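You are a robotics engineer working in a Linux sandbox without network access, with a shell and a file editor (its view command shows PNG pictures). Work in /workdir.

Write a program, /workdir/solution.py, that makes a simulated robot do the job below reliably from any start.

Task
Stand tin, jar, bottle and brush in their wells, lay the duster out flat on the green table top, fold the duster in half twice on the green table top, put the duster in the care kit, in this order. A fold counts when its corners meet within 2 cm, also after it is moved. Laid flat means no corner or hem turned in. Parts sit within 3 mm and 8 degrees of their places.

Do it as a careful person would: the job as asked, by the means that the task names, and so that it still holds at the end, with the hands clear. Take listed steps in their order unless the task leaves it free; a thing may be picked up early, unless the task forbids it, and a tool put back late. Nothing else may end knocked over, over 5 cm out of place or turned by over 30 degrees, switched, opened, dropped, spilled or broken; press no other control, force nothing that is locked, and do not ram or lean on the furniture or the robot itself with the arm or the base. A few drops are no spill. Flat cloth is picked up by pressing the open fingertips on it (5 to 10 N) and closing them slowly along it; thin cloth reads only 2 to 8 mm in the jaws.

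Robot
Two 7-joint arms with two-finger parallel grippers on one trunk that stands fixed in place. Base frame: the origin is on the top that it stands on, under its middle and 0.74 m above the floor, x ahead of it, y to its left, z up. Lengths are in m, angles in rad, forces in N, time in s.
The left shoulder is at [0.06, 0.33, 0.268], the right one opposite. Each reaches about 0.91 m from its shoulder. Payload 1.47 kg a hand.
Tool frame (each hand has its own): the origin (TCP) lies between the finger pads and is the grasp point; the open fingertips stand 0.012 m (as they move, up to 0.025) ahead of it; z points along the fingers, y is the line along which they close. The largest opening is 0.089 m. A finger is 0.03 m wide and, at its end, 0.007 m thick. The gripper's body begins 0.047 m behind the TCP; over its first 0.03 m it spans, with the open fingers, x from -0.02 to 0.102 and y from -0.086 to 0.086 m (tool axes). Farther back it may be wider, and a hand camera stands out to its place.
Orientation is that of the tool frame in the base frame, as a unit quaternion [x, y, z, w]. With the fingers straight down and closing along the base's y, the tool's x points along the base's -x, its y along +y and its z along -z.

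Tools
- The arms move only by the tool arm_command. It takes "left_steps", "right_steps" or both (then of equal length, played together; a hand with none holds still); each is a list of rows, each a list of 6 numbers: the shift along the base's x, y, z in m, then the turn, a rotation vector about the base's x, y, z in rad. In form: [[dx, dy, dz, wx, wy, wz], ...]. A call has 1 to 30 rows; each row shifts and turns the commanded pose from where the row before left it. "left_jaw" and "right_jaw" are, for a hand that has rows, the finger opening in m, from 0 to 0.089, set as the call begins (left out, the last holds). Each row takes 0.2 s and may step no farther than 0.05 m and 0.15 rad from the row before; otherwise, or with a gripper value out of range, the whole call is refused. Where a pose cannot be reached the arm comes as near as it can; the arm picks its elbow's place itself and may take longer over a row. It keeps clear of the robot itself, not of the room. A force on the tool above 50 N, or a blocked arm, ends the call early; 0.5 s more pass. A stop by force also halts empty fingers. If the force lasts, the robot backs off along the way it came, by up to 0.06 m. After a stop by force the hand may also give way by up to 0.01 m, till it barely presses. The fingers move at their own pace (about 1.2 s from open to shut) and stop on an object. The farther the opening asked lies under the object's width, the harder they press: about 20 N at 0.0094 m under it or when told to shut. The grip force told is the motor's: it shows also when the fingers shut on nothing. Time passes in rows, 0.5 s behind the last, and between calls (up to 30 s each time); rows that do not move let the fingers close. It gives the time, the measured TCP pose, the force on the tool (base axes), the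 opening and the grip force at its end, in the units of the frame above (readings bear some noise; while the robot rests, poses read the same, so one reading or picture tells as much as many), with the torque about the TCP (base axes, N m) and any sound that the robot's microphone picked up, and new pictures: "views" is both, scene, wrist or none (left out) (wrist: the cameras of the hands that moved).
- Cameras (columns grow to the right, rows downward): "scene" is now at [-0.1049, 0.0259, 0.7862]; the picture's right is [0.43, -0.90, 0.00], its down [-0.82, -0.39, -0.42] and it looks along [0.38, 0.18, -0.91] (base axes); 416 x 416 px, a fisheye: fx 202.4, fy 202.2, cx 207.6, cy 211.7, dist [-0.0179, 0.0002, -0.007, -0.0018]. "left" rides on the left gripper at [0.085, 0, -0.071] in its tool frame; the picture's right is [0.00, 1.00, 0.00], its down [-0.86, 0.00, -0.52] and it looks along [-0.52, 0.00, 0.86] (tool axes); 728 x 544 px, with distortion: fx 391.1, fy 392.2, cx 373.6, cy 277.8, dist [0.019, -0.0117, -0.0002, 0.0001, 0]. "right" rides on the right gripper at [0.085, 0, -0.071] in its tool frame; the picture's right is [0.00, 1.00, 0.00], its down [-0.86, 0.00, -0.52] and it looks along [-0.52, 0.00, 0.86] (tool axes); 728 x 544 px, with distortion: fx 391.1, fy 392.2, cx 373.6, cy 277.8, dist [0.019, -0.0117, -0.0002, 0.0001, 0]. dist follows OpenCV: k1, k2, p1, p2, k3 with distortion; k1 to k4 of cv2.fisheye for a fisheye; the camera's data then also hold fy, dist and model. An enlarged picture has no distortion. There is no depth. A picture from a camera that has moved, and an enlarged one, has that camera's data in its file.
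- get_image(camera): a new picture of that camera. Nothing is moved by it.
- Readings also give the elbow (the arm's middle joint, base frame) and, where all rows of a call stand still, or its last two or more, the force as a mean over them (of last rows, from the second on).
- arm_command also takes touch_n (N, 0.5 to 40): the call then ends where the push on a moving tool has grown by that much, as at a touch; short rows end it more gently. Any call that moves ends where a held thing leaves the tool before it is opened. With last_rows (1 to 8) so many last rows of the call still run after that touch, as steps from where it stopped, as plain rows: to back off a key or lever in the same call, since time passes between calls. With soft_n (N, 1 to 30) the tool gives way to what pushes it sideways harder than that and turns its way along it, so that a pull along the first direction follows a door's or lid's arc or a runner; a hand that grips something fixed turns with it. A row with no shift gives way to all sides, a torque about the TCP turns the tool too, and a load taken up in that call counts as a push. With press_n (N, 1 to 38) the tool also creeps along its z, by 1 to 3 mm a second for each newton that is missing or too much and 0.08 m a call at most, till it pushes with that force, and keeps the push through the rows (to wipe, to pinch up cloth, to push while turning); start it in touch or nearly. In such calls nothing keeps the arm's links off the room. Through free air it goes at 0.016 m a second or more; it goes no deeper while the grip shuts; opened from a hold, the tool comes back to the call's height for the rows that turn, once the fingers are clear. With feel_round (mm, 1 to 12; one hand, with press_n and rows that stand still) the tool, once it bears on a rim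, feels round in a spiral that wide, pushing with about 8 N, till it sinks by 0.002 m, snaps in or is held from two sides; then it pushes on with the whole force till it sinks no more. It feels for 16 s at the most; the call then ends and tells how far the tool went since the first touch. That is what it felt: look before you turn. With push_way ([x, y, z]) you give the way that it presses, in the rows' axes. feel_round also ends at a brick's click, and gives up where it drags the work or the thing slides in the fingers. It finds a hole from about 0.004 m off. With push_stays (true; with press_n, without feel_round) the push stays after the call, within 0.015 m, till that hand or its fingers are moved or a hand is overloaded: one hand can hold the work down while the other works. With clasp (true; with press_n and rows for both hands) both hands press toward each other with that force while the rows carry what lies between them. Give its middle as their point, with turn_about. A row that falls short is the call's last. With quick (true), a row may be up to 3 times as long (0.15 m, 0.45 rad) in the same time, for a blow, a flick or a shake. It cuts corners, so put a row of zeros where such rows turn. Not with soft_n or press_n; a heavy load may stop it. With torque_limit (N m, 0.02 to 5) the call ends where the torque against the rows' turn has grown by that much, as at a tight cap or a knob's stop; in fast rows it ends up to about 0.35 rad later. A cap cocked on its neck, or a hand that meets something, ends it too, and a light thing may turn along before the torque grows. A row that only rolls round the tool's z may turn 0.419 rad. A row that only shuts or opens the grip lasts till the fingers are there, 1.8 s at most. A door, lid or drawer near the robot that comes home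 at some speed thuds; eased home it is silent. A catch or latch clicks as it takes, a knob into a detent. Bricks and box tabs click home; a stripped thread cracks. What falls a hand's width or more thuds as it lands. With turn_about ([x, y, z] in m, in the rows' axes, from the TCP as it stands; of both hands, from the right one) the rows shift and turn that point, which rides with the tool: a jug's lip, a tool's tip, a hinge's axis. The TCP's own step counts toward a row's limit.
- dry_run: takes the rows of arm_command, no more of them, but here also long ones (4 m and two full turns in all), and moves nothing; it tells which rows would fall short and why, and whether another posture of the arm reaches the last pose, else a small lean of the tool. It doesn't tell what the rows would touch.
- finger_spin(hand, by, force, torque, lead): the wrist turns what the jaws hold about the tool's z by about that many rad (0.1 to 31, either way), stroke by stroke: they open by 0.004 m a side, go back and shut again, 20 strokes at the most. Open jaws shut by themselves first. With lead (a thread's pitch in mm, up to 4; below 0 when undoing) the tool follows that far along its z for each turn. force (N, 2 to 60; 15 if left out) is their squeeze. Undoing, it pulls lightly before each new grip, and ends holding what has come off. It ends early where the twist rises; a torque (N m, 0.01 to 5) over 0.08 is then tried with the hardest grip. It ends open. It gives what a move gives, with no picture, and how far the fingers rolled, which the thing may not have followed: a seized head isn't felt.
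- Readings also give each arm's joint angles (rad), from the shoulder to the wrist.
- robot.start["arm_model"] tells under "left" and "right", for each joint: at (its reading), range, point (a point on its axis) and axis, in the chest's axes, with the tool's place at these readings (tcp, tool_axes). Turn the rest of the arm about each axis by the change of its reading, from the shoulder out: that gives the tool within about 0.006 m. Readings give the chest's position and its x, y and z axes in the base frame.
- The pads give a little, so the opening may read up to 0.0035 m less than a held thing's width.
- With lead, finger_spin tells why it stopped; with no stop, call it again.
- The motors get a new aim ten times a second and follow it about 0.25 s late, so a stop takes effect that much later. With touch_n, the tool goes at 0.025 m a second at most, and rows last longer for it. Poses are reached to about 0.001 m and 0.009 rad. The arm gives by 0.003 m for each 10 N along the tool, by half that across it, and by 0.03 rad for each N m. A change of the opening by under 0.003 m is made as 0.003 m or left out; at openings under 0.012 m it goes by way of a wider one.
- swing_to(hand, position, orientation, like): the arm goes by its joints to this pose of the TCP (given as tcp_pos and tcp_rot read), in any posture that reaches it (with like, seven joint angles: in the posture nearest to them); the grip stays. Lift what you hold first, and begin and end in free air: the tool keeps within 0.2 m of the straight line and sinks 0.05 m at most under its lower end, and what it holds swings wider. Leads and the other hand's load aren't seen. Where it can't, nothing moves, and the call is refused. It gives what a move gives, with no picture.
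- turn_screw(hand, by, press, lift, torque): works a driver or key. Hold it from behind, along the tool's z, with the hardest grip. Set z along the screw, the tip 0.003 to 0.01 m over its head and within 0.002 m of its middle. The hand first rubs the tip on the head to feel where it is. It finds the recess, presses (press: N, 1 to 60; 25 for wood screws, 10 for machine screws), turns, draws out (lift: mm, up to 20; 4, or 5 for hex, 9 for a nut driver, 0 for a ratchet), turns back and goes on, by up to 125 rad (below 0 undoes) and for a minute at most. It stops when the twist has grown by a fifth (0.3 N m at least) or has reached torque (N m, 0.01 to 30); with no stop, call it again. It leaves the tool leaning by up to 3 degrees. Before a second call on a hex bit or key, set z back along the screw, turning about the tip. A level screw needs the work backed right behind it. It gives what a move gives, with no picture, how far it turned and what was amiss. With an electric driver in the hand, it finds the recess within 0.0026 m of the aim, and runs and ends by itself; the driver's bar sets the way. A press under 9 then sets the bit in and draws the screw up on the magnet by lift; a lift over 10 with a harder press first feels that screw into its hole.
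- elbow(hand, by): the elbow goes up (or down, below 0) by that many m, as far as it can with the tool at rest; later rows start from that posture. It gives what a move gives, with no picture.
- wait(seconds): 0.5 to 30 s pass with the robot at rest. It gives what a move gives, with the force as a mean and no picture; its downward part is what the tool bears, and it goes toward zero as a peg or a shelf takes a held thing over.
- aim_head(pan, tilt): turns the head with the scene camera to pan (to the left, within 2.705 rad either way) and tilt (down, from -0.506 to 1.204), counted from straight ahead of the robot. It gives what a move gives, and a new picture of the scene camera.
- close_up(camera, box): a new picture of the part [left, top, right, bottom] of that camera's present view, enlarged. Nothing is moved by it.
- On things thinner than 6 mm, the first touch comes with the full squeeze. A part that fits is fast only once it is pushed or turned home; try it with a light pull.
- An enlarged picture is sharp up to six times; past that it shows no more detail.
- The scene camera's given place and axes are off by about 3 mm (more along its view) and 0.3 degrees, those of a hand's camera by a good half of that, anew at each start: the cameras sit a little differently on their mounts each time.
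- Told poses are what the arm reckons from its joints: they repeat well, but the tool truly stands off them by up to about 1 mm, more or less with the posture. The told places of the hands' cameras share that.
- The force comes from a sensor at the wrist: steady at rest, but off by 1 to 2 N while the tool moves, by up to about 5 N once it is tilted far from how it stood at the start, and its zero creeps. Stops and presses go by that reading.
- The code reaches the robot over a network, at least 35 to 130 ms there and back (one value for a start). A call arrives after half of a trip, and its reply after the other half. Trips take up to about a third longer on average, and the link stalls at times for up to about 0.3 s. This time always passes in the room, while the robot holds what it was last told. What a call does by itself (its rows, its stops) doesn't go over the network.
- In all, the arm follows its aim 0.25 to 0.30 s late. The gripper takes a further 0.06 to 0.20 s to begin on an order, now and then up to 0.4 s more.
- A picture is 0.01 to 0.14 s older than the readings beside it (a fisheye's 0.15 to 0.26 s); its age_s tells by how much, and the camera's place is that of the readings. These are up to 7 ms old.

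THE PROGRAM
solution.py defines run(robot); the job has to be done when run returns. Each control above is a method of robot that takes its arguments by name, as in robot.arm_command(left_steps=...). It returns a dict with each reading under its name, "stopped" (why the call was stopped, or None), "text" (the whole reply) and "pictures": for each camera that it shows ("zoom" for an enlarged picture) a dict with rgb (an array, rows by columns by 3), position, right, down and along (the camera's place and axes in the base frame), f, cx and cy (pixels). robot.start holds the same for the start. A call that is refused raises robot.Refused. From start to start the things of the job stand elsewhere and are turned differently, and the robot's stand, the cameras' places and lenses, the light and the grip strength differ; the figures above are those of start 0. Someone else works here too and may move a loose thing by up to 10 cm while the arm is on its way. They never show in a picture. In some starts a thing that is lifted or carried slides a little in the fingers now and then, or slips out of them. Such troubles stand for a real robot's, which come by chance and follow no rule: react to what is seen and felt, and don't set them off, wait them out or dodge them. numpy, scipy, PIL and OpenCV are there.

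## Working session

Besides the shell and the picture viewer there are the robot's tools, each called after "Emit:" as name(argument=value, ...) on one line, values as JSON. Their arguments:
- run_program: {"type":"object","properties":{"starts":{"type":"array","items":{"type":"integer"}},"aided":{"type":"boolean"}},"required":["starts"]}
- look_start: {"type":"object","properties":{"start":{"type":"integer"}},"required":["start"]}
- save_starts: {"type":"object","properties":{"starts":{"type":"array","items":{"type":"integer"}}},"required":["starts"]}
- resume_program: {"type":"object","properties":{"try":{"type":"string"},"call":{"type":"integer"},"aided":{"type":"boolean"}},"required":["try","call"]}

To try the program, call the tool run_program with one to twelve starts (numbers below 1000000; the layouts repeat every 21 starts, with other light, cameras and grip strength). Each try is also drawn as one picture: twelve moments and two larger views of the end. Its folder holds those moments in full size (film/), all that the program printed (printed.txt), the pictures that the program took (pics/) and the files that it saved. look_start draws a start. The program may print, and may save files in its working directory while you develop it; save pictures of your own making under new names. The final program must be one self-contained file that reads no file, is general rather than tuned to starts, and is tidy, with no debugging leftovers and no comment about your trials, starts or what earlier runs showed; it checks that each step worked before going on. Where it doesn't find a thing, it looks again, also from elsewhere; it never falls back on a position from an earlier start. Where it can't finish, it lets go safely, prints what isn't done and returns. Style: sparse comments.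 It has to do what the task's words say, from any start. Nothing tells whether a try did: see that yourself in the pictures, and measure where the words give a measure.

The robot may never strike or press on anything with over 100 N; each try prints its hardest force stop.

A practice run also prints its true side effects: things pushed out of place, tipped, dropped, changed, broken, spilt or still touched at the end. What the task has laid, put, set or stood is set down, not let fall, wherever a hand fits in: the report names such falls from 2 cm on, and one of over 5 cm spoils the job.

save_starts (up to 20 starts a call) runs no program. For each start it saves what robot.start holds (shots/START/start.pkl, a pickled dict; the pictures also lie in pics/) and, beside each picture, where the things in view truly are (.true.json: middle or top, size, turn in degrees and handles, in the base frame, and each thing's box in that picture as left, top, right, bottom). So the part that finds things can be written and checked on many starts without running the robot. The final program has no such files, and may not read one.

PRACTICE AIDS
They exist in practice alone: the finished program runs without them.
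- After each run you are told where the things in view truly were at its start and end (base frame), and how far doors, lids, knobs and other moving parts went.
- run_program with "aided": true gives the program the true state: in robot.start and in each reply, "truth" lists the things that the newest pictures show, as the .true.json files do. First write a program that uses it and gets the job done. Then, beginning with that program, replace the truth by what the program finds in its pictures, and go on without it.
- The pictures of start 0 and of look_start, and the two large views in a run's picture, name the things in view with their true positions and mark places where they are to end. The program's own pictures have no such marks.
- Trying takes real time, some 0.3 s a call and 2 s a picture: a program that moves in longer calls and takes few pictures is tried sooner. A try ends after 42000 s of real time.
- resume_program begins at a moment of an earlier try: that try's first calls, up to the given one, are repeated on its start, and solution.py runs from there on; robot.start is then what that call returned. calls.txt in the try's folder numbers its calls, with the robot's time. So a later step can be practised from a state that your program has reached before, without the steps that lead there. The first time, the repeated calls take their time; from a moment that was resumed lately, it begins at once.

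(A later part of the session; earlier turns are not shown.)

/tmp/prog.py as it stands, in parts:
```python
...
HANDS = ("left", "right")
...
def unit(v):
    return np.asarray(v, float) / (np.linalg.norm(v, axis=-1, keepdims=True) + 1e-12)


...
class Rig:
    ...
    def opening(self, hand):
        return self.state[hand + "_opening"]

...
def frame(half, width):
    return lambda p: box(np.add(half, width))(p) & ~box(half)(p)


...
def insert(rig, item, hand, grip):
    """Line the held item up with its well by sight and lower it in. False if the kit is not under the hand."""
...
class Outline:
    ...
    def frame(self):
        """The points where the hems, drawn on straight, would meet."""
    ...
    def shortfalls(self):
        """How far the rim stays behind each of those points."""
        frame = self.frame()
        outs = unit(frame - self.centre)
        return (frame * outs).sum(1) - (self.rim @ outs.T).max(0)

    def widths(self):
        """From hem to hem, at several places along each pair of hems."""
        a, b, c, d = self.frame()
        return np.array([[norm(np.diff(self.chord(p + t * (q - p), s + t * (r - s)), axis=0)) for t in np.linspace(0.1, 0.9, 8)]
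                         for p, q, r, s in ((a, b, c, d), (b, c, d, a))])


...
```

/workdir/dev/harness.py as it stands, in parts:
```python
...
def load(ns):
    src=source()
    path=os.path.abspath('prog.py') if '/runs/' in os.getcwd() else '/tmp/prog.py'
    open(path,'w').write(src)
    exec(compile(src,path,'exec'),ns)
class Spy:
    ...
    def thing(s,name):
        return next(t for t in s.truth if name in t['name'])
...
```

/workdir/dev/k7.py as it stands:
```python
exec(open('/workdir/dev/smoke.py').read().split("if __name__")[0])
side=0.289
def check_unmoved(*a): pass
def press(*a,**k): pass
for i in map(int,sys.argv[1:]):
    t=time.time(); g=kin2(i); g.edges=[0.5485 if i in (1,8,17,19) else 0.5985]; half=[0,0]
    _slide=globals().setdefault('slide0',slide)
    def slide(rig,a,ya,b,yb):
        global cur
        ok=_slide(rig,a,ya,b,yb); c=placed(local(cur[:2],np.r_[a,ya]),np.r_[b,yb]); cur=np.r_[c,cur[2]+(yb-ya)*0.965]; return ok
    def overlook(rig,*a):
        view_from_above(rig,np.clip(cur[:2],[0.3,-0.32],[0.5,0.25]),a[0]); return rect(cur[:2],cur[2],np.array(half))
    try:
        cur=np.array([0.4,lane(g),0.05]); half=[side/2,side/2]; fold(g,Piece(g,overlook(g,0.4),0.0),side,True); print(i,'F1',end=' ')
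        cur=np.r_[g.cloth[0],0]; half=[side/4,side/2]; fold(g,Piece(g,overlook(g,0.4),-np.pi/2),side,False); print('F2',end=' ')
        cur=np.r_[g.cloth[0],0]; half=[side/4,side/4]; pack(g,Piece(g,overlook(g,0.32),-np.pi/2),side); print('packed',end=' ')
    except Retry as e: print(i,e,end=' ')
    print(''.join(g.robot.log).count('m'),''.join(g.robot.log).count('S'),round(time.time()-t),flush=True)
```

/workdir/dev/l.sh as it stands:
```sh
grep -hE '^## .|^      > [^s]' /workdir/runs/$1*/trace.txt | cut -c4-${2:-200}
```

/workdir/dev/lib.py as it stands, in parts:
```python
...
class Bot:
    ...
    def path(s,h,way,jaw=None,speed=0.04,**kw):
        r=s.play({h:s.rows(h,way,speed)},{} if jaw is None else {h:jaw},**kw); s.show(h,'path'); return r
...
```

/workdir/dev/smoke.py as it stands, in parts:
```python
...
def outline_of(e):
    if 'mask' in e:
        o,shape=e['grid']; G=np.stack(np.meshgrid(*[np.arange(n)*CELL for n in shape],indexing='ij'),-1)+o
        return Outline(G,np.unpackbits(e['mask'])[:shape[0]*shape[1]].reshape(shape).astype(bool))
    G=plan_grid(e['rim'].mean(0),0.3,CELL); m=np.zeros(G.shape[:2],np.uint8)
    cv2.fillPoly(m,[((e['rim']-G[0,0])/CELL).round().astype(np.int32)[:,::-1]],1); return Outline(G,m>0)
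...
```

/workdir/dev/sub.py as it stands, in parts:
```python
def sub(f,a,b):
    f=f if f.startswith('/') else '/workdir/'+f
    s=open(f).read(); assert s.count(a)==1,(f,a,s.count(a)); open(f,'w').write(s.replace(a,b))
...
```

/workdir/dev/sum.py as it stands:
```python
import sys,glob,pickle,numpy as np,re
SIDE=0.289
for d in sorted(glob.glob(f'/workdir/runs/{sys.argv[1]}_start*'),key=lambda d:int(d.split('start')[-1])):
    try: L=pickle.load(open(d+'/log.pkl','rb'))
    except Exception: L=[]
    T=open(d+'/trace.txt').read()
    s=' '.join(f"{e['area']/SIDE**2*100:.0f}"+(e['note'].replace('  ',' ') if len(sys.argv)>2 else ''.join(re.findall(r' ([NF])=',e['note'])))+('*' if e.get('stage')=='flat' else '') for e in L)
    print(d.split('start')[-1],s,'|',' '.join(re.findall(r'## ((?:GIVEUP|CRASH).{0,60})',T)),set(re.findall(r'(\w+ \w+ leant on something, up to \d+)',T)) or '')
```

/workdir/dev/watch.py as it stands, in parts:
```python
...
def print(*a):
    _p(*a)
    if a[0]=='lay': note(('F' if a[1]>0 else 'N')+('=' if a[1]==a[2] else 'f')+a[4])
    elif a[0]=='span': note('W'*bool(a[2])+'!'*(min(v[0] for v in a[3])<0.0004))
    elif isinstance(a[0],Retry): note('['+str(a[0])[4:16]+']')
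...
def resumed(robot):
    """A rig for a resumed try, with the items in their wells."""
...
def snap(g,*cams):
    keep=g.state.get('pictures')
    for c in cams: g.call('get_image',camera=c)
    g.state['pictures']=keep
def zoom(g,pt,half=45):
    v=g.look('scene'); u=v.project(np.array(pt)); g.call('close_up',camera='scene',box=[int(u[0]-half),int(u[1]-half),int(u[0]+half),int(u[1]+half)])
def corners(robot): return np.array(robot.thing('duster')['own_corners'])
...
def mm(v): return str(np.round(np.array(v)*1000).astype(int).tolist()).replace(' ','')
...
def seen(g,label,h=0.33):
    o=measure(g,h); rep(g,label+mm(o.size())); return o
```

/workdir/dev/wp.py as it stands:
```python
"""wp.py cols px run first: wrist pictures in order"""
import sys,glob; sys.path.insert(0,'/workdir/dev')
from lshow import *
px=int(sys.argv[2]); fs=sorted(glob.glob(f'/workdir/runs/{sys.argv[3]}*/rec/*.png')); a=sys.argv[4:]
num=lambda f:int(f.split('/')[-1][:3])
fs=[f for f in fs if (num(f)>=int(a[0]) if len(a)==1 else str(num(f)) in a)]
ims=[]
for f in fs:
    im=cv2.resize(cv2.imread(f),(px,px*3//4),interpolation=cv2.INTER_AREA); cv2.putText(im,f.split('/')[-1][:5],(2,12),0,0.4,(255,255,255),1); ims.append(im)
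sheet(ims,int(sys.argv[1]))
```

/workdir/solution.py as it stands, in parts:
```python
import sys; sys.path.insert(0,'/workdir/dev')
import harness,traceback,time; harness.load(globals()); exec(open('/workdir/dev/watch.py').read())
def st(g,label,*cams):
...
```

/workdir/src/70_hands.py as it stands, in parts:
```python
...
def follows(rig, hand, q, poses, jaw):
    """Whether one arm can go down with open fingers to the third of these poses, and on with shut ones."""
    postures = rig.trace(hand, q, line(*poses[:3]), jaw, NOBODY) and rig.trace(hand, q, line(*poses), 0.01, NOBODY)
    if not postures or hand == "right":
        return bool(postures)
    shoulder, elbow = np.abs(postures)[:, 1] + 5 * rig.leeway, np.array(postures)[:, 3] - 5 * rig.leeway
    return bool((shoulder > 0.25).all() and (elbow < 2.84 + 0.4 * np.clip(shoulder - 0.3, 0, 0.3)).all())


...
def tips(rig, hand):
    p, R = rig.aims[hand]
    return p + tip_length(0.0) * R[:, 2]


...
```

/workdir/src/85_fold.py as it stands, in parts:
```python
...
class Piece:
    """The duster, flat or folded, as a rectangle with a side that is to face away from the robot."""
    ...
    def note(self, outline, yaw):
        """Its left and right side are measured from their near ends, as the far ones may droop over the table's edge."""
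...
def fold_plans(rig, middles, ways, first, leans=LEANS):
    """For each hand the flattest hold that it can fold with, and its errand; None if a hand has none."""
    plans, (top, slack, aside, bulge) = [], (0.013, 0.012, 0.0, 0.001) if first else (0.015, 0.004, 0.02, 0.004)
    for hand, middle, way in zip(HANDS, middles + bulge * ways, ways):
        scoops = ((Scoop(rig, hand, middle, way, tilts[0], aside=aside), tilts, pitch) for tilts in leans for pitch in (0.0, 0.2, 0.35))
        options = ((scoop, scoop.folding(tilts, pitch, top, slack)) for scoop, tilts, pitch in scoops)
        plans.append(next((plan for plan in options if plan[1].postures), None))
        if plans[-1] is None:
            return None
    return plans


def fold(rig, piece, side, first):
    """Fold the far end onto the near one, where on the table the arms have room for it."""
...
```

```bash
cd /workdir; cat > /tmp/e.py <<'EOF'
import sys; sys.path.insert(0,'/workdir/dev')
from sub import *
sub('src/70_hands.py','''    shoulder, elbow = np.abs(postures)[:, 1] + 5 * rig.leeway, np.array(postures)[:, 3] - 5 * rig.leeway
    return bool((shoulder > 0.25).all() and (elbow < 2.84 + 0.4 * np.clip(shoulder - 0.3, 0, 0.3)).all())
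''','''    # Near the upright, or with the forearm folded onto the shoulder, the left arm swings its elbow out to the wall.
    _, shoulder, twist, elbow = np.array(postures).T[:4]
    shoulder = np.abs(shoulder) + 5 * rig.leeway
    bend = np.minimum(2.84 + 0.4 * np.clip(shoulder - 0.3, 0, 0.3) + 5 * rig.leeway, 2.755 + 0.7 * np.maximum(1.45 - twist, 0))
    return bool((shoulder > 0.25).all() and (elbow < bend).all())
''')
sub('src/85_fold.py','for pitch in (0.0, 0.2, 0.35))','for pitch in (0.35, 0.5, 0.2))')
EOF
python /tmp/e.py
cat > dev/c2.py <<'EOF'
import sys; sys.path.insert(0,'/workdir/dev')
import harness,traceback,time; harness.load(globals()); exec(open('/workdir/dev/watch.py').read())
def st(g,label,*cams):
    snap(g,*(cams or ('scene',))); print(label,'n',g.robot.n,mm(corners(g.robot)),'tips',mm([tips(g,h) for h in HANDS]),mm([g.opening(h)*10 for h in HANDS]),g.robot.thing('duster')['top_z'])
_s=slip_out
def slip_out(g,hands):
    st(g,'down','left','right'); zoom(g,[0.4,0.1,0.02],40); _s(g,hands); st(g,'off','left','right')
def run(robot):
    robot,g=resumed(robot); g.berth=0.008
    g.mounts={'left':np.array([1.1,-0.2,-5,-0.4,-1.2,-0.8])/1000,'right':np.array([0.6,-0.8,0.9,2,0,-0.1])/1000}
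    try:
        side=0.288; g.cloth=np.array([[0.48,0.1]]); g.edges=[0.5995]*2; o=overlook(g,0.395); P=Piece(g,o,0.0); P.lengths=np.array([[0.294],[0.290]]); P.area=0.5*side**2; P.note(o,0.0)
        fold(g,P,side,False); o=seen(g,'F2',0.32)
    except Exception: print('CRASH',traceback.format_exc()[-900:].replace('\n',' '))
EOF
cp dev/c2.py solution.py; timeout 500 python dev/k7.py 4
```

```text
4 F1 F2 packed 89 6 19
```

Emit:
resume_program(try="118_start130", call=397, aided=true)

```text
start 130: the program ran to its end; ended at 804 s after 36 calls; force stops 0; side effects: none; picture: runs/121_start130/film.png
truly, at the start (base frame, m): care kit middle [0.46, -0.238, 0.015], turned 89.0 degrees; horsehair brush middle [0.238, -0.107, 0.018], turned 162.0 degrees; balm tin middle [0.263, -0.349, 0.014], turned -115.0 degrees; wax jar middle [0.166, -0.18, 0.021], turned 34.0 degrees; lotion bottle middle [0.327, 0.007, 0.042], turned 154.0 degrees; duster middle [0.32, 0.21, 0.016], its own corners [[0.358, 0.094, 0.001], [0.325, 0.194, 0.001], [0.223, 0.299, 0.001], [0.392, 0.233, 0.001]], 25% lying open; green table top top [0.25, 0.012, 0.0], turned 0.0 degrees; care kit top [0.461, -0.188, 0.005], turned 89.0 degrees
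truly, at the end (base frame, m): care kit middle [0.46, -0.238, 0.015], turned 89.0 degrees; horsehair brush middle [0.458, -0.337, 0.03], turned 179.0 degrees; balm tin middle [0.521, -0.325, 0.026], turned -111.0 degrees; wax jar middle [0.395, -0.314, 0.033], turned -22.0 degrees; lotion bottle middle [0.392, -0.36, 0.054], turned 9.0 degrees; duster middle [0.404, 0.09, 0.004], its own corners [[0.336, 0.022, 0.009], [0.329, 0.03, 0.003], [0.33, 0.023, 0.002], [0.339, 0.03, 0.01]], 26% lying open; green table top top [0.25, 0.012, 0.0], turned 0.0 degrees; care kit top [0.461, -0.188, 0.005], turned 89.0 degrees
```

```bash
cd /workdir; sh dev/l.sh 121; ls runs/121*/rec/*.png | xargs -n1 basename | tr '\n' ' '
```

```text
look n=2 area 0.478 sides [269 143 269 140] 0.49 
down n 24 [[353,31,38],[330,27,6],[330,21,2],[350,37,35]] tips [[354,139,15],[350,54,15]] [19,19] 0.038
off n 29 [[336,22,9],[329,30,3],[330,23,2],[339,30,10]] tips [[365,164,101],[362,29,102]] [220,220] 0.018
look n=36 area 0.266 sides [144 139 147 144] 0.26 
F2[149,152] 11/14 [[3,-4,9],[-5,4,3],[-4,-3,2],[6,4,10]] top 0.018
002_left.png 010_left.png 023_left.png 024_right.png 025_scene.png 026_zoom.png 028_left.png 029_right.png 036_left.png 
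```

```bash
cd /workdir; python dev/wp.py 3 500 121 23 24 26 28 29 36
```

```text
(no output)
```

View /workdir/viz/m.png

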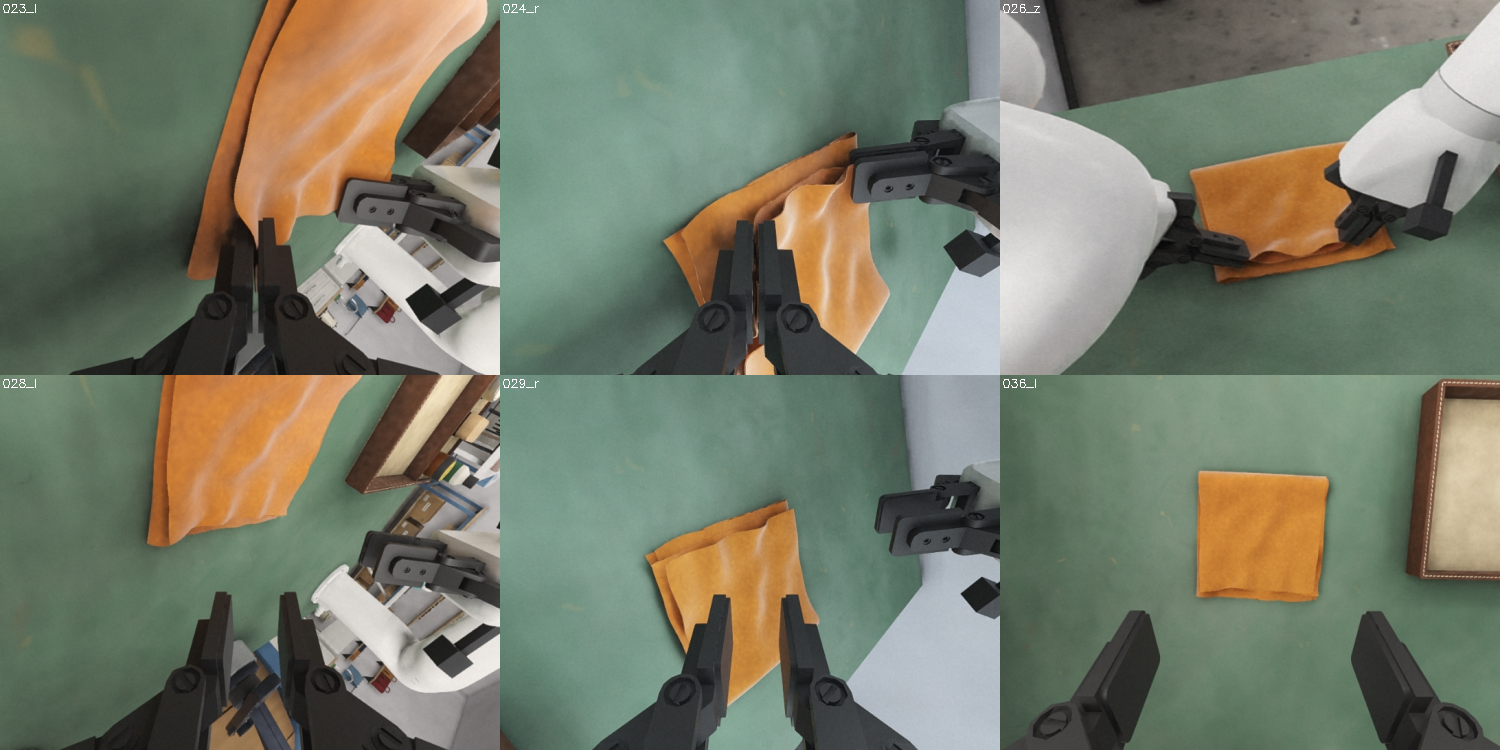

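```bash
cd /workdir; python dev/sum.py 095 v | cut -c1-900; echo; python dev/sum.py 090 | cut -c1-400; cat dev/lshow.py
```

```text
126 18 l1.9 40 N=94 l2.3 r1.9 s214 W 32 x x x x x l2.3 32 N=76 l3.0 r3.0 s214 W 42 F=-43 l3.4 r1.5 s214  72 x F=-38 l1.9 r1.5 s214  48 F=51 l2.7 r1.9 s214  28 N=41 l2.7 r3.0 s214 W 44 F=39 l1.9 r4.2 s186  49 l1.9 39 F=-82 l11.0 r4.2 s214 [arms cannot ] 24 r3.0 31 F=-87 l2.7 r3.0 s214  36 N=-40 l1.9 r2.7 s144 W 69 x F=-84 l1.9 r1.5 s214  97 N=3 l1.5 r1.9 s214 W 100 N=1 l1.5 r1.9 s214 W 101 N=1 l1.5 r1.9 s214 W 101 N=0 l1.5 r1.9 s214 W | GIVEUP the tin is not in its well GIVEUP time 
128 21 l2.0 34 N=71 l0.0 r2.0 l2.3 s187 W 85 x F=11 l2.0 r1.7 s214  103 N=-92 l2.0 r1.7 s214 W 92 N=-101 l0.0 r2.0 l2.0 s214 W 85 x F=80 l2.0 r2.3 s195  81 x N=33 l2.0 r1.7 s214 W 84 x F=75 l2.0 r8.1 r2.0 s193  94 x N=-2 l2.0 r2.0 s174 W 95 N=-92 l1.7 r1.7 s214 W 94 N=-2 l1.7 r1.2 s214 ! 30 l2.0 35 F=-91 l1.7 r2.0 s214  35 N=33 l2.9 r3.5 s188 W 94 N=-88 l2.0 r2.0 s201 W 102 N=0 l2.0 r0.0 r2.0 s214 W 100 N=-85 l0.0 r2.0 l10.4 l2.0 s214 W | GIVEUP time 
129 17 l2.8 40 x N=68 l8.4 r2.8 l3.2 s177 W 64 F=43 l10.4 r11.6 s214  56 N=35 l2.0 r2.4 s214 W 92 F=3 l2.0 r2.0 s214  100 F=-88 l2.0 r1.6 s214  89 F=-97 l2.0 r2.0 s214  89 N=-1 l2.0 r2.0 s214 W 96 N=4 l2.0 r1.6 s214 W 100 N=0 l2.0 r2.0 s214 W 100 N=-1 l2.0 r1.6 s214 W 99 N=1 l2.0 r1.6 s214 W 98 N=-2 l2.0 r1.6 s214 W 97 x N=0 l2.0 r2.0 s214 W 95 N=-86 l0.0 r2.0 l2.0 s214 W 99 N=0 l1.6 r2.0 s214 W 93 N=-93 l2.0 r1.6 s214 W 101 F=-0 l2.0 r2.0 s214  99 F=-90 l0.8 r1.6 s214  91 x N=-3 l1.6 r2.4 s200 W | GIVEUP time 
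130 26 l1.9 27 l3.0 36 F=-79 l1.9 r1.9 s214  47 x N=18 l2.3 r1.9 s214 W 64 x x F=-52 l1.9 r1.9 s214  83 N=14 l1.9 r1.1 s214 W 100 N=-86 l0.0 r1.9 l1.9 s214 W 96 N=-2 l1.5 r1.9 s214 W 95 N=-98 l1.9 r2.3 s214 W 90 N=-6 l1.9 r2.3 s214 W 84 F=-75 l1.9 r1.5 s214  86 N=80 l1.9 r1.9 s214 W 92 N=4 l1.9 r1.9 s214 W 94 N=-0 l1.9 r2.7 s214 W 95 x N=1 l1.9 r3.0 s214 W 89 x F=9 l1.9 r1.5 s193  96 F=-88 l2.3 r1.9 s214  94 x N=-9 l1.5 r1.9 s176 W 84 N=-86 l1.9 r1.9 s199 W | GIVEUP time 
131 18 l0.0 l3.5 30 x x x x N=61 l6.7 r2.6 [arms cannot ] 33 x x x N=56 l4.5 r2.9 s158 W 33 x x x F=27 l3.5 r3.2 s147  40 x F=-47 l1.6 r2.6 s214  35 x x x x F=21 l2.6 r3.2 s202 [duster is no] [duster is no] [duster is no] [duster is no] [duster is no] [duster is no] [duster is no] [duster is no] [duster is no] [duster is no] [duster is no] [duster is no] [duster is no] [duster is no] [duster is no] [duster is no] [duster is no] [duster is no] [duster is no] [duster is no] [duster is no] [duster is no] [duster is no] [duster is no] | GIVEUP the duster is not laid flat 
133 28 x x x N=-29 l10.7 r4.4 s191 W 54 F=6 l1.9 r1.9 s180  84 N=77 l1.9 r0.0 r1.9 s214 W 100 N=-84 l1.5 r1.9 s214 W 99 N=-92 l1.9 r1.5 s214 W 97 x N=-8 l1.5 r1.9 s214 W 95 x N=-1 l1.9 r1.5 s214 W 89 x F=-83 l1.9 r1.5 s214  93 x N=-0 l1.5 r1.9 s178 W 95 N=-91 l1.5 r1.5 s214 W 89 F=-85 l1.5 r1.5 s214  86 F=-108 l1.5 r1.9 s214  73 x F=-9 l1.9 r1.9 s214  68 x N=47 l2.2 r6.3 r1.9 s214 W 58 l1.9 39 F=-72 l6.3 r1.9 s214  43 N=-42 l1.9 r1.9 s196 W | GIVEUP time 
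134 19 l2.2 32 x x x x x l1.9 35 F=66 l1.9 r11.5 s214  54 N=29 l1.9 r1.5 s214 W 99 N=-85 l1.5 r1.9 s214 W 100 N=-6 l1.5 r1.9 s214 W 102 N=-3 l1.5 r1.9 s214 W 99 N=-0 l1.5 r2.2 s214 W 99 N=-1 l1.5 r2.2 s214 W 101 N=-2 l2.2 r1.9 s214 W 101 N=1 l1.5 r1.9 s214 W 101 N=0 l1.5 r1.9 s214 W 97 N=0 l1.5 r1.9 s214 W 97 N=-0 l1.5 r3.0 s214 W 99 N=-1 l1.9 r1.9 s214 W 100 N=1 l1.5 r1.9 s214 W 99 N=1 l1.5 r1.9 s214 W 100 N=-1 l1.5 r2.2 s214 W 99 N=-1 l1.5 r1.9 s214 W 98 N=0 l1.5 r1.9 s214 W 99 N=-0 l1.9 r2.2 s214 W 98 N=0 l1.5 r2.2 s214 W | GIVEUP time 
135 17 l8.8 27 l1.9 40 N=-82 l2.9 r1.9 s204 W 59 F=15 l1.6 r1.9 s191  100 F=-92 l1.9 r1.6 s214  99 x F=2 l1.9 r1.6 s214  102 N=-92 l1.9 r1.3 s214 ! 34 x x x x N=-60 l4.5 r6.4 s214 W 59 l1.6 43 N=-95 l2.4 r1.9 s214 W 56 F=-50 l10.4 r1.9 s214  94 N=2 l1.9 r10.4 s214 W 88 F=-74 l1.9 r8.3 s214  81 N=72 l1.9 r1.9 s214 W 93 N=-84 l1.6 r1.9 s214 ! 33 r6.1 30 x F=83 l3.2 r2.9 s214  48 N=39 l1.6 r1.9 s203 W 101 N=-82 l5.6 r1.9 s195 W 97 N=-88 l1.9 r1.9 s214 W | GIVEUP time 
137 21 l2.1 35 F=-69 l2.8 r2.8 s204  28 r1.8 26 r1.8 23 l11.5 27 r2.1 44 N=70 l2.4 r2.8 s214 W 67 F=71 l2.1 r1.8 s194  86 N=1 l1.8 r2.1 s185 W 80 F=-84 l2.1 r2.1 s214  87 N=-6 l2.1 r7.7 s214 W 95 N=-10 l2.4 r2.1 s214 W 98 N=-81 l0.0 r2.1 l3.2 s214 W 90 N=-98 l2.1 r1.8 s214 W 97 N=-85 l1.8 r2.1 s214 W 98 N=1 l1.8 r2.1 s214 W 89 N=-91 l1.8 r1.8 s214 W 93 F=80 l2.4 r1.8 s214  88 N=1 l1.8 r2.1 s214 W 93 N=-92 l1.8 r2.1 s214 W 93 N=-99 l1.0 r2.1 s214 W | GIVEUP time 
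138 28 l3.6 29 x x x x x l8.0 l3.2 29 x x F=85 l2.0 r2.4 s214  36 N=32 l2.0 r0.0 r2.7 s203 W 55 x F=79 l2.0 r0.8 s214  94 N=10 l1.6 r2.0 s214 W 101 N=-91 l2.0 r1.6 s214 W 95 N=-89 l0.0 r2.0 l2.0 s214 W 100 N=-93 l2.0 r1.6 s214 W 99 F=-1 l2.0 r2.0 s214  99 x N=-1 l2.0 r1.6 s214 W 99 x N=4 l2.0 r2.0 s214 W 82 x x x N=1 l2.0 r9.6 s214 W 84 x x x N=-1 l2.0 r2.7 s201 W 85 x x x N=2 l2.0 r2.0 s195 W 81 x N=1 l2.0 r4.0 s205 W 89 x x x N=1 l2.0 r0.0 r2.7 s214 W 89 x x x N=2 l2.0 r2.4 s214 W | GIVEUP time 
143 17 l7.2 19 l3.2 33 x N=-83 l2.7 r2.7 s201 W 24 l2.4 30 x F=91 l3.2 r2.7 s214  28 l2.7 31 F=-80 l2.4 r10.4 s214  35 F=30 l2.7 r1.6 s214  32 N=43 l3.2 r2.4 s196 W 35 x x x x x l2.0 35 F=-70 l2.4 r2.4 s214  55 N=49 l3.2 r2.0 s214 W 66 F=61 l1.2 r2.0 s214  97 N=-83 l2.0 r2.4 s196 W 90 N=-94 l1.6 r1.6 s214 W | GIVEUP time 
145 21 l2.0 32 x x x x x l2.0 44 F=80 l2.3 r2.0 s203  58 x x x F=-45 l2.0 r2.3 s158  42 x x x F=-21 l1.6 r3.9 s214  44 N=49 l1.2 r2.0 s195  34 x x x x x l2.3 32 x F=82 l10.9 r9.4 s214  42 N=40 l8.2 r2.0 s157 W [arms cannot ] 25 l2.3 35 x F=59 l2.0 r3.9 s205  80 x N=66 l2.0 r2.0 s206 W 98 x x x x x l2.0 55 x F=75 l2.0 r2.0 s214  65 x N=56 l2.3 r2.3 s198 W 87 x F=5 l2.3 r0.0 r11.3 s182  77 x x F=-2 l2.3 r0.0 r2.0 s184  76 x x x F=-1 l2.3 r0.0 r2.0 s164  | GIVEUP time 

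106 20 35 54N 100 103N 101N 100N 103* 52 27 27 44 55F 39N 31F 58N 94 99N 97 42 38N 52 45 74 67 58 92N | GIVEUP the duster is not laid flat 
108 17 37N 60 102* 53 28 28 45F 40 39F 31N 37 30N 36F 38F 40 52 82 100N 104* 52 30 29 34N 45 40 38 35 35 44 58 39 38 89 102N 102 70 88 79 92 101 101 91 44 42 40N 42F 97N 101 104* | GIVEUP time 
110 18 35 58 85 99 97 100 102 | GIVEUP the duster is not laid flat 
112 28F 54N 89 70 86 83 102 71 85 81 93 88 90 51 32N 34N 35 45 51 40 55 49 66F 67 72N 77 96 93 85 84 | GIVEUP the tin is not in its well GIVEUP the duster is not laid flat 
113 19 42F 64N 81F 102N 103* 103 92 97 92 103 37 41F 61N 52F 54 93N 102 98 91F 101N 101 93 93 101 101 101 101 100 102 102* 52 30 30 19 30 56F 83 49F 85 43F 94N 101 88N 88 101 101 101F 97N 100 103* 53 27 | GIVEUP time 
114  | CRASH runs/090_start114/prog.py", line 403, in glide     reply =  
115 23 56N 102* 101 95 90 91N 93 103N 104 88 | CRASH ^^^^^^^   File "/workdir/runs/090_start115/prog.py", line 4 
116 21 43 45 78F 90 73 64 93 89F 39 45 62N 97F 76 101 102F 97 99 93 102N 102F 97N 101 102 99 92N 100 42 39 94 | GIVEUP the duster is not laid flat 
117 28 67 101 102 102N 102 103* 53 27 27 30 | CRASH ^^^^^^^   File "/workdir/runs/090_start117/prog.py", line 4 {'left forearm leant on something, up to 43', 'left forearm leant on something, up to 58'}
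118 19 34 43 51 43N 49 95 98 100 99 97 99F 97 73 86 86 101 101 62 80 77 101 101 101 101 98 91 27 41 52 | GIVEUP the bottle is not in its well GIVEUP the duster is not laid flat 
122 17 32 37 39N 36N 26 33N 77F 94N 95F 97 95N 101F 102 100 103* 51 28 28N 19 48 76 50F 58N 100F | CRASH ^^^^^^^   File "/workdir/runs/090_start122/prog.py", line 4 {'left forearm leant on something, up to 113'}
124 21 40N 19 42 74 69 100 103 92 80 100 85N 87 87N 45 44N 39 50F 83N 102 103* 52 29 29 22 49F 86 93 103 104 103 102* 52 26 27 26 25 24 42 43 44N 92 102F 101 103 101* 53 | GIVEUP time 
"""lshow.py cols px run[:from:to]...: the logged looks as plan views"""
import sys,glob,os,pickle; sys.path.insert(0,'/workdir/dev')
from cshow import *
def cell(d,e,px,half=0.24):
    f=d+'/'+e['pic']; p,st,tag=harness.rec(f); v=View(p); rim=e['rim']
    c=(rim.min(0)+rim.max(0))/2; half=max(0.12,(rim.max(0)-rim.min(0)).max()/2+0.045); s=px/(2*half)
    G=plan_grid(c,half,0.5/s)[::-1,::-1]; im=v.pixels(p['rgb'][...,::-1].copy(),v.project(at(G,0.003))); im=cv2.resize(im,(px,px),interpolation=cv2.INTER_AREA)
    im=np.clip((im*v.gain[::-1]-40)*1.25,0,255).astype(np.uint8)
    uv=lambda q:(int(px/2-(q[1]-c[1])*s),int(px/2-(q[0]-c[0])*s))
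    t=e['truth']
    if t:
        for i,q in enumerate(t['own_corners']): cv2.circle(im,uv(q),3,(255,255,0),1,cv2.LINE_AA); cv2.putText(im,str(i),(uv(q)[0]+3,uv(q)[1]+10),0,0.3,(255,255,0),1,cv2.LINE_AA)
    for pt,inw,q in e['corners']:
        if q>0.3: cv2.putText(im,f'{min(q*10,9):.0f}',tuple(np.add(uv(pt-0.016*inw),(-3,3)).tolist()),0,0.33,(255,255,255),1,cv2.LINE_AA)
    for h,q in e['marks']: cv2.drawMarker(im,uv(q),(255,0,0) if h=='left' else (0,0,160),cv2.MARKER_CROSS,7,2)
    cv2.putText(im,f"{d.split('start')[-1]}#{e['n']} {e['area']/SIDE**2:.2f}/{t['lies_open'] if t else ''}",(2,10),0,0.35,(255,255,255),1,cv2.LINE_AA)
    cv2.putText(im,e['note'],(0,px-3),0,0.33,(255,255,255),1,cv2.LINE_AA)
    return im
def sheet(ims,cols,out='viz/m.png'):
    while len(ims)%cols: ims.append(ims[0]*0)
    cv2.imwrite(out,np.vstack([np.hstack(ims[i:i+cols]) for i in range(0,len(ims),cols)]))
if __name__=='__main__':
    ims=[]
    for a in sys.argv[3:]:
        name,*r=a.split(':'); sl=slice(*[int(x) if x else None for x in r]) if r else slice(None)
        for d in sorted(glob.glob('/workdir/runs/'+name+'*' if 'start' not in name else '/workdir/runs/'+name),key=lambda d:int(d.split('start')[-1])):
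            if os.path.exists(d+'/log.pkl'): ims+=[cell(d,e,int(sys.argv[2])) for e in pickle.load(open(d+'/log.pkl','rb'))[sl]]
    sheet(ims,int(sys.argv[1]))
```

```bash
cd /workdir; cat > dev/nf.py <<'EOF'
exec(open('/workdir/dev/smoke.py').read().split("if __name__")[0])
for d in sorted(glob.glob('/workdir/runs/'+sys.argv[1])):
    if not os.path.exists(d+'/log.pkl'): continue
    L=pickle.load(open(d+'/log.pkl','rb')); k=0
    for j,e in enumerate(L):
        if e['area']/SIDE**2>float(sys.argv[2]) and e['truth']:
            k+=1
            if k>int(sys.argv[3]): break
            o=outline_of(e); t=e['truth']; C=np.array(t['own_corners']); F=o.frame(); idx=cdist(F,C[:,:2]).argmin(1); w=o.widths()
            print(d[-3:],j,e['n'],f"{e['area']/SIDE**2:.2f}",t['lies_open'],'short',(o.shortfalls()*1000).round().astype(int),'cornerin',(((F-C[idx,:2])*unit(F-o.centre)).sum(1)*1000).round().astype(int),'z',(C[idx,2]*1000).round().astype(int),'top',int(t['top_z']*1000),'w',(w.min(1)*1000).round().astype(int),(w.max(1)*1000).round().astype(int),L[j-1]['note'][:12].strip(),'at',(o.centre*100).round().astype(int))
EOF
python dev/nf.py '095*' 0.935 6
```

```text
126 15 575 0.97 0.93 short [ 8 -1 16 -4] cornerin [ 8 -5 25 -1] z [1 1 1 7] top 13 w [281 276] [288 288] x F=-84 l1. at [45 12]
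126 16 603 1.00 0.97 short [11  4 13 -1] cornerin [ 9 -1 11 -1] z [1 1 1 8] top 10 w [289 283] [293 294] N=3 l1.5 r1 at [41 12]
126 17 631 1.01 0.97 short [11  5 12 -3] cornerin [ 9  2 11 -1] z [1 1 1 8] top 11 w [290 286] [295 296] N=1 l1.5 r1 at [41 12]
126 18 657 1.01 0.97 short [ 0 10  1 10] cornerin [ 0  8  0 10] z [8 1 5 1] top 11 w [285 287] [293 295] N=1 l1.5 r1 at [40 12]
128 3 331 1.03 0.98 short [2 3 0 5] cornerin [ 2  1 -4  3] z [5 1 1 1] top 12 w [284 290] [296 295] x F=11 l2.0 at [46 12]
128 8 504 0.94 0.88 short [ 9 10 -1 -3] cornerin [10 38 -3 -5] z [ 6 14  8  3] top 25 w [245 275] [292 296] x F=75 l2.0 at [46 12]
128 9 541 0.95 0.9 short [ 4 10  4  0] cornerin [ 5 37  1 -3] z [5 4 7 2] top 22 w [263 285] [286 292] x N=-2 l2.0 at [41 13]
128 10 581 0.94 0.89 short [12  2 21  0] cornerin [10  3 17 19] z [1 7 2 1] top 27 w [262 284] [292 291] N=-92 l1.7 at [41 13]
128 14 714 0.94 0.88 short [-6  1  9 -2] cornerin [-3 -3  4  0] z [32  1  1  7] top 33 w [279 254] [289 284] N=33 l2.9 r at [39 12]
128 15 755 1.02 0.96 short [ 3  8 -2  0] cornerin [ 2  3 -2  0] z [1 1 7 1] top 10 w [285 287] [293 296] N=-88 l2.0 at [40 11]
129 5 287 1.00 0.96 short [-6 17  6  3] cornerin [-3 45  0  1] z [7 1 1 4] top 12 w [270 286] [292 294] F=3 l2.0 r2 at [45 12]
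129 8 392 0.96 0.91 short [2 6 2 3] cornerin [3 4 8 3] z [2 3 1 9] top 15 w [281 265] [289 295] N=-1 l2.0 r at [39 11]
129 9 419 1.00 0.95 short [4 2 4 6] cornerin [4 1 3 3] z [9 2 3 1] top 13 w [285 279] [295 293] N=4 l2.0 r1 at [40 12]
129 10 450 1.00 0.97 short [5 1 5 6] cornerin [5 1 4 2] z [9 1 6 1] top 13 w [286 279] [293 292] N=0 l2.0 r2 at [40 12]
129 11 474 0.99 0.95 short [4 2 1 6] cornerin [5 2 1 2] z [9 1 8 1] top 13 w [285 281] [292 291] N=-1 l2.0 r at [40 12]
129 12 501 0.98 0.96 short [ 4  1 -1  5] cornerin [ 4  0 -2  1] z [8 1 3 1] top 13 w [282 276] [290 288] N=1 l2.0 r1 at [39 10]
130 6 311 1.00 0.96 short [ 1  3 -1  3] cornerin [ 1  1 -1  2] z [4 1 8 1] top 9 w [285 289] [289 294] N=14 l1.9 r at [41 12]
130 7 358 0.96 0.91 short [-1  4  7  4] cornerin [-2  0  5 26] z [4 1 7 1] top 16 w [256 286] [292 292] N=-86 l0.0 at [40 12]
130 8 388 0.95 0.92 short [-3 19  5 -3] cornerin [-3 38  4  8] z [6 1 8 1] top 15 w [265 264] [294 293] N=-2 l1.5 r at [41 14]
130 13 541 0.94 0.9 short [ 0  8 -1 14] cornerin [ 1 32 10 11] z [11  1  1  2] top 15 w [257 263] [289 293] N=4 l1.9 r1 at [39 11]
130 14 567 0.95 0.91 short [-1  6  0 12] cornerin [ 1 37  9 11] z [9 1 1 2] top 15 w [261 266] [288 294] N=-0 l1.9 r at [39 11]
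130 16 625 0.96 0.92 short [-3 18  0  4] cornerin [-3 29  9  2] z [9 1 1 4] top 15 w [266 274] [289 289] x F=9 l1.9 at [46 12]
133 3 235 1.00 0.95 short [ 0 -5  1  1] cornerin [ 2 -5 -3 -2] z [9 5 1 1] top 10 w [283 286] [289 295] N=77 l1.9 r at [40 12]
133 4 274 0.99 0.96 short [ 0 15  4  2] cornerin [-1 15  3 -2] z [7 3 6 1] top 11 w [280 283] [293 290] N=-84 l1.5 at [40 12]
133 5 309 0.97 0.93 short [ 5  5  3 -2] cornerin [ 3  7 22 -4] z [5 7 1 7] top 18 w [287 258] [296 292] N=-92 l1.9 at [41 12]
133 6 380 0.95 0.91 short [11  2 -4  3] cornerin [12 20 -5  2] z [6 1 8 5] top 15 w [253 288] [290 296] x N=-8 l1.5 at [40 10]
133 9 483 0.95 0.9 short [5 5 3 3] cornerin [ 5 38  3 -1] z [8 1 8 2] top 18 w [255 281] [291 292] x N=-0 l1.5 at [41 14]
134 4 244 0.99 0.94 short [-6 -4  0 20] cornerin [-5 -1  1 34] z [12  9 10 18] top 18 w [281 286] [286 293] N=29 l1.9 r at [35 19]
134 5 279 1.00 0.95 short [-5 -3  0 18] cornerin [-4 -2  1 28] z [10  5  9 19] top 19 w [284 282] [291 290] N=-85 l1.5 at [35 20]
134 6 310 1.02 0.97 short [-6  5  1 17] cornerin [-4  3  1 27] z [10  1  8 19] top 19 w [285 285] [296 296] N=-6 l1.5 r at [37 20]
134 7 335 0.99 0.94 short [-5  4  1 16] cornerin [-5  2  1 25] z [10  1  7 19] top 19 w [284 284] [292 291] N=-3 l1.5 r at [36 18]
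134 8 364 0.99 0.94 short [-4  6  2 16] cornerin [-4  5  2 26] z [10  1  8 20] top 20 w [280 286] [290 294] N=-0 l1.5 r at [37 19]
134 9 394 1.01 0.96 short [-3  6  0 17] cornerin [-3  4  0 26] z [10  1  9 20] top 20 w [283 291] [290 296] N=-1 l1.5 r at [37 20]
135 4 254 1.00 0.94 short [ 9  1 11  4] cornerin [ 7  2 45  2] z [2 2 3 4] top 14 w [264 290] [295 293] F=15 l1.6 r at [46 11]
135 5 285 0.99 0.95 short [ 4 13  0 10] cornerin [ 2 44  1  4] z [1 2 3 3] top 16 w [284 273] [294 293] F=-92 l1.9 at [45 12]
135 6 309 1.02 0.96 short [ 5 15  4  3] cornerin [ 4 32  3  1] z [1 1 1 3] top 13 w [288 287] [297 295] x F=2 l1.9 at [46 12]
135 11 469 0.94 0.89 short [ 3 15  8  8] cornerin [ 4 30  5 41] z [ 2  1  4 10] top 15 w [251 282] [281 295] F=-50 l10.4 at [46 12]
135 18 702 1.01 0.95 short [5 8 2 9] cornerin [ 8 34 -1  7] z [3 1 6 1] top 16 w [280 288] [292 295] N=39 l1.6 r at [40 11]
135 19 739 0.97 0.92 short [19  4 10  6] cornerin [50  5  6  4] z [8 9 1 1] top 14 w [287 256] [294 282] N=-82 l5.6 at [37 15]
137 11 452 0.95 0.91 short [2 5 1 4] cornerin [-1  4 15  2] z [4 1 1 1] top 17 w [287 249] [295 286] N=-6 l2.1 r at [41 12]
137 12 478 0.98 0.93 short [9 0 3 1] cornerin [ 8  8  1 -1] z [1 1 1 5] top 16 w [275 289] [285 294] N=-10 l2.4 at [38 10]
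137 14 561 0.97 0.93 short [9 7 1 3] cornerin [ 8  7 -2  0] z [6 6 1 1] top 19 w [262 284] [288 296] N=-98 l2.1 at [40 12]
137 15 600 0.98 0.93 short [ 8  3  2 -2] cornerin [9 2 0 4] z [6 2 2 1] top 15 w [288 271] [294 294] N=-85 l1.8 at [40 11]
138 5 319 0.94 0.89 short [ 1  6 -1  3] cornerin [5 6 7 3] z [12  1  1 -1] top 16 w [267 286] [287 290] x F=79 l2.0 at [44 19]
138 6 349 1.01 0.96 short [0 3 4 4] cornerin [-1  7  5  1] z [ 1 12  6  1] top 12 w [285 286] [294 293] N=10 l1.6 r at [40 16]
138 7 398 0.95 0.91 short [7 6 3 3] cornerin [ 7  4  1 33] z [3 3 1 1] top 17 w [288 248] [294 295] N=-91 l2.0 at [40 14]
138 8 443 1.00 0.97 short [1 4 3 0] cornerin [-1  2  4  1] z [ 4  1  6 11] top 11 w [287 284] [293 289] N=-89 l0.0 at [40 16]
138 9 479 0.99 0.93 short [ 3  0 12 -1] cornerin [ 0  1 12 -3] z [ 1 10  1  5] top 15 w [281 268] [291 294] N=-93 l2.0 at [41 16]
138 10 506 0.99 0.94 short [-3  8  1  7] cornerin [-2  9 -1  4] z [10  9  6  1] top 12 w [281 281] [290 295] F=-1 l2.0 r at [45 16]
143 13 544 0.97 0.91 short [-4  0  7  4] cornerin [-2  1  9  6] z [13 11 13  0] top 17 w [288 260] [292 297] F=61 l1.2 r at [41 12]
145 12 516 0.98 0.92 short [ 7 17  0 -1] cornerin [ 6 41 -2  4] z [ 1  1  1 18] top 18 w [281 274] [294 295] x N=66 l2.0 at [34 21]
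```

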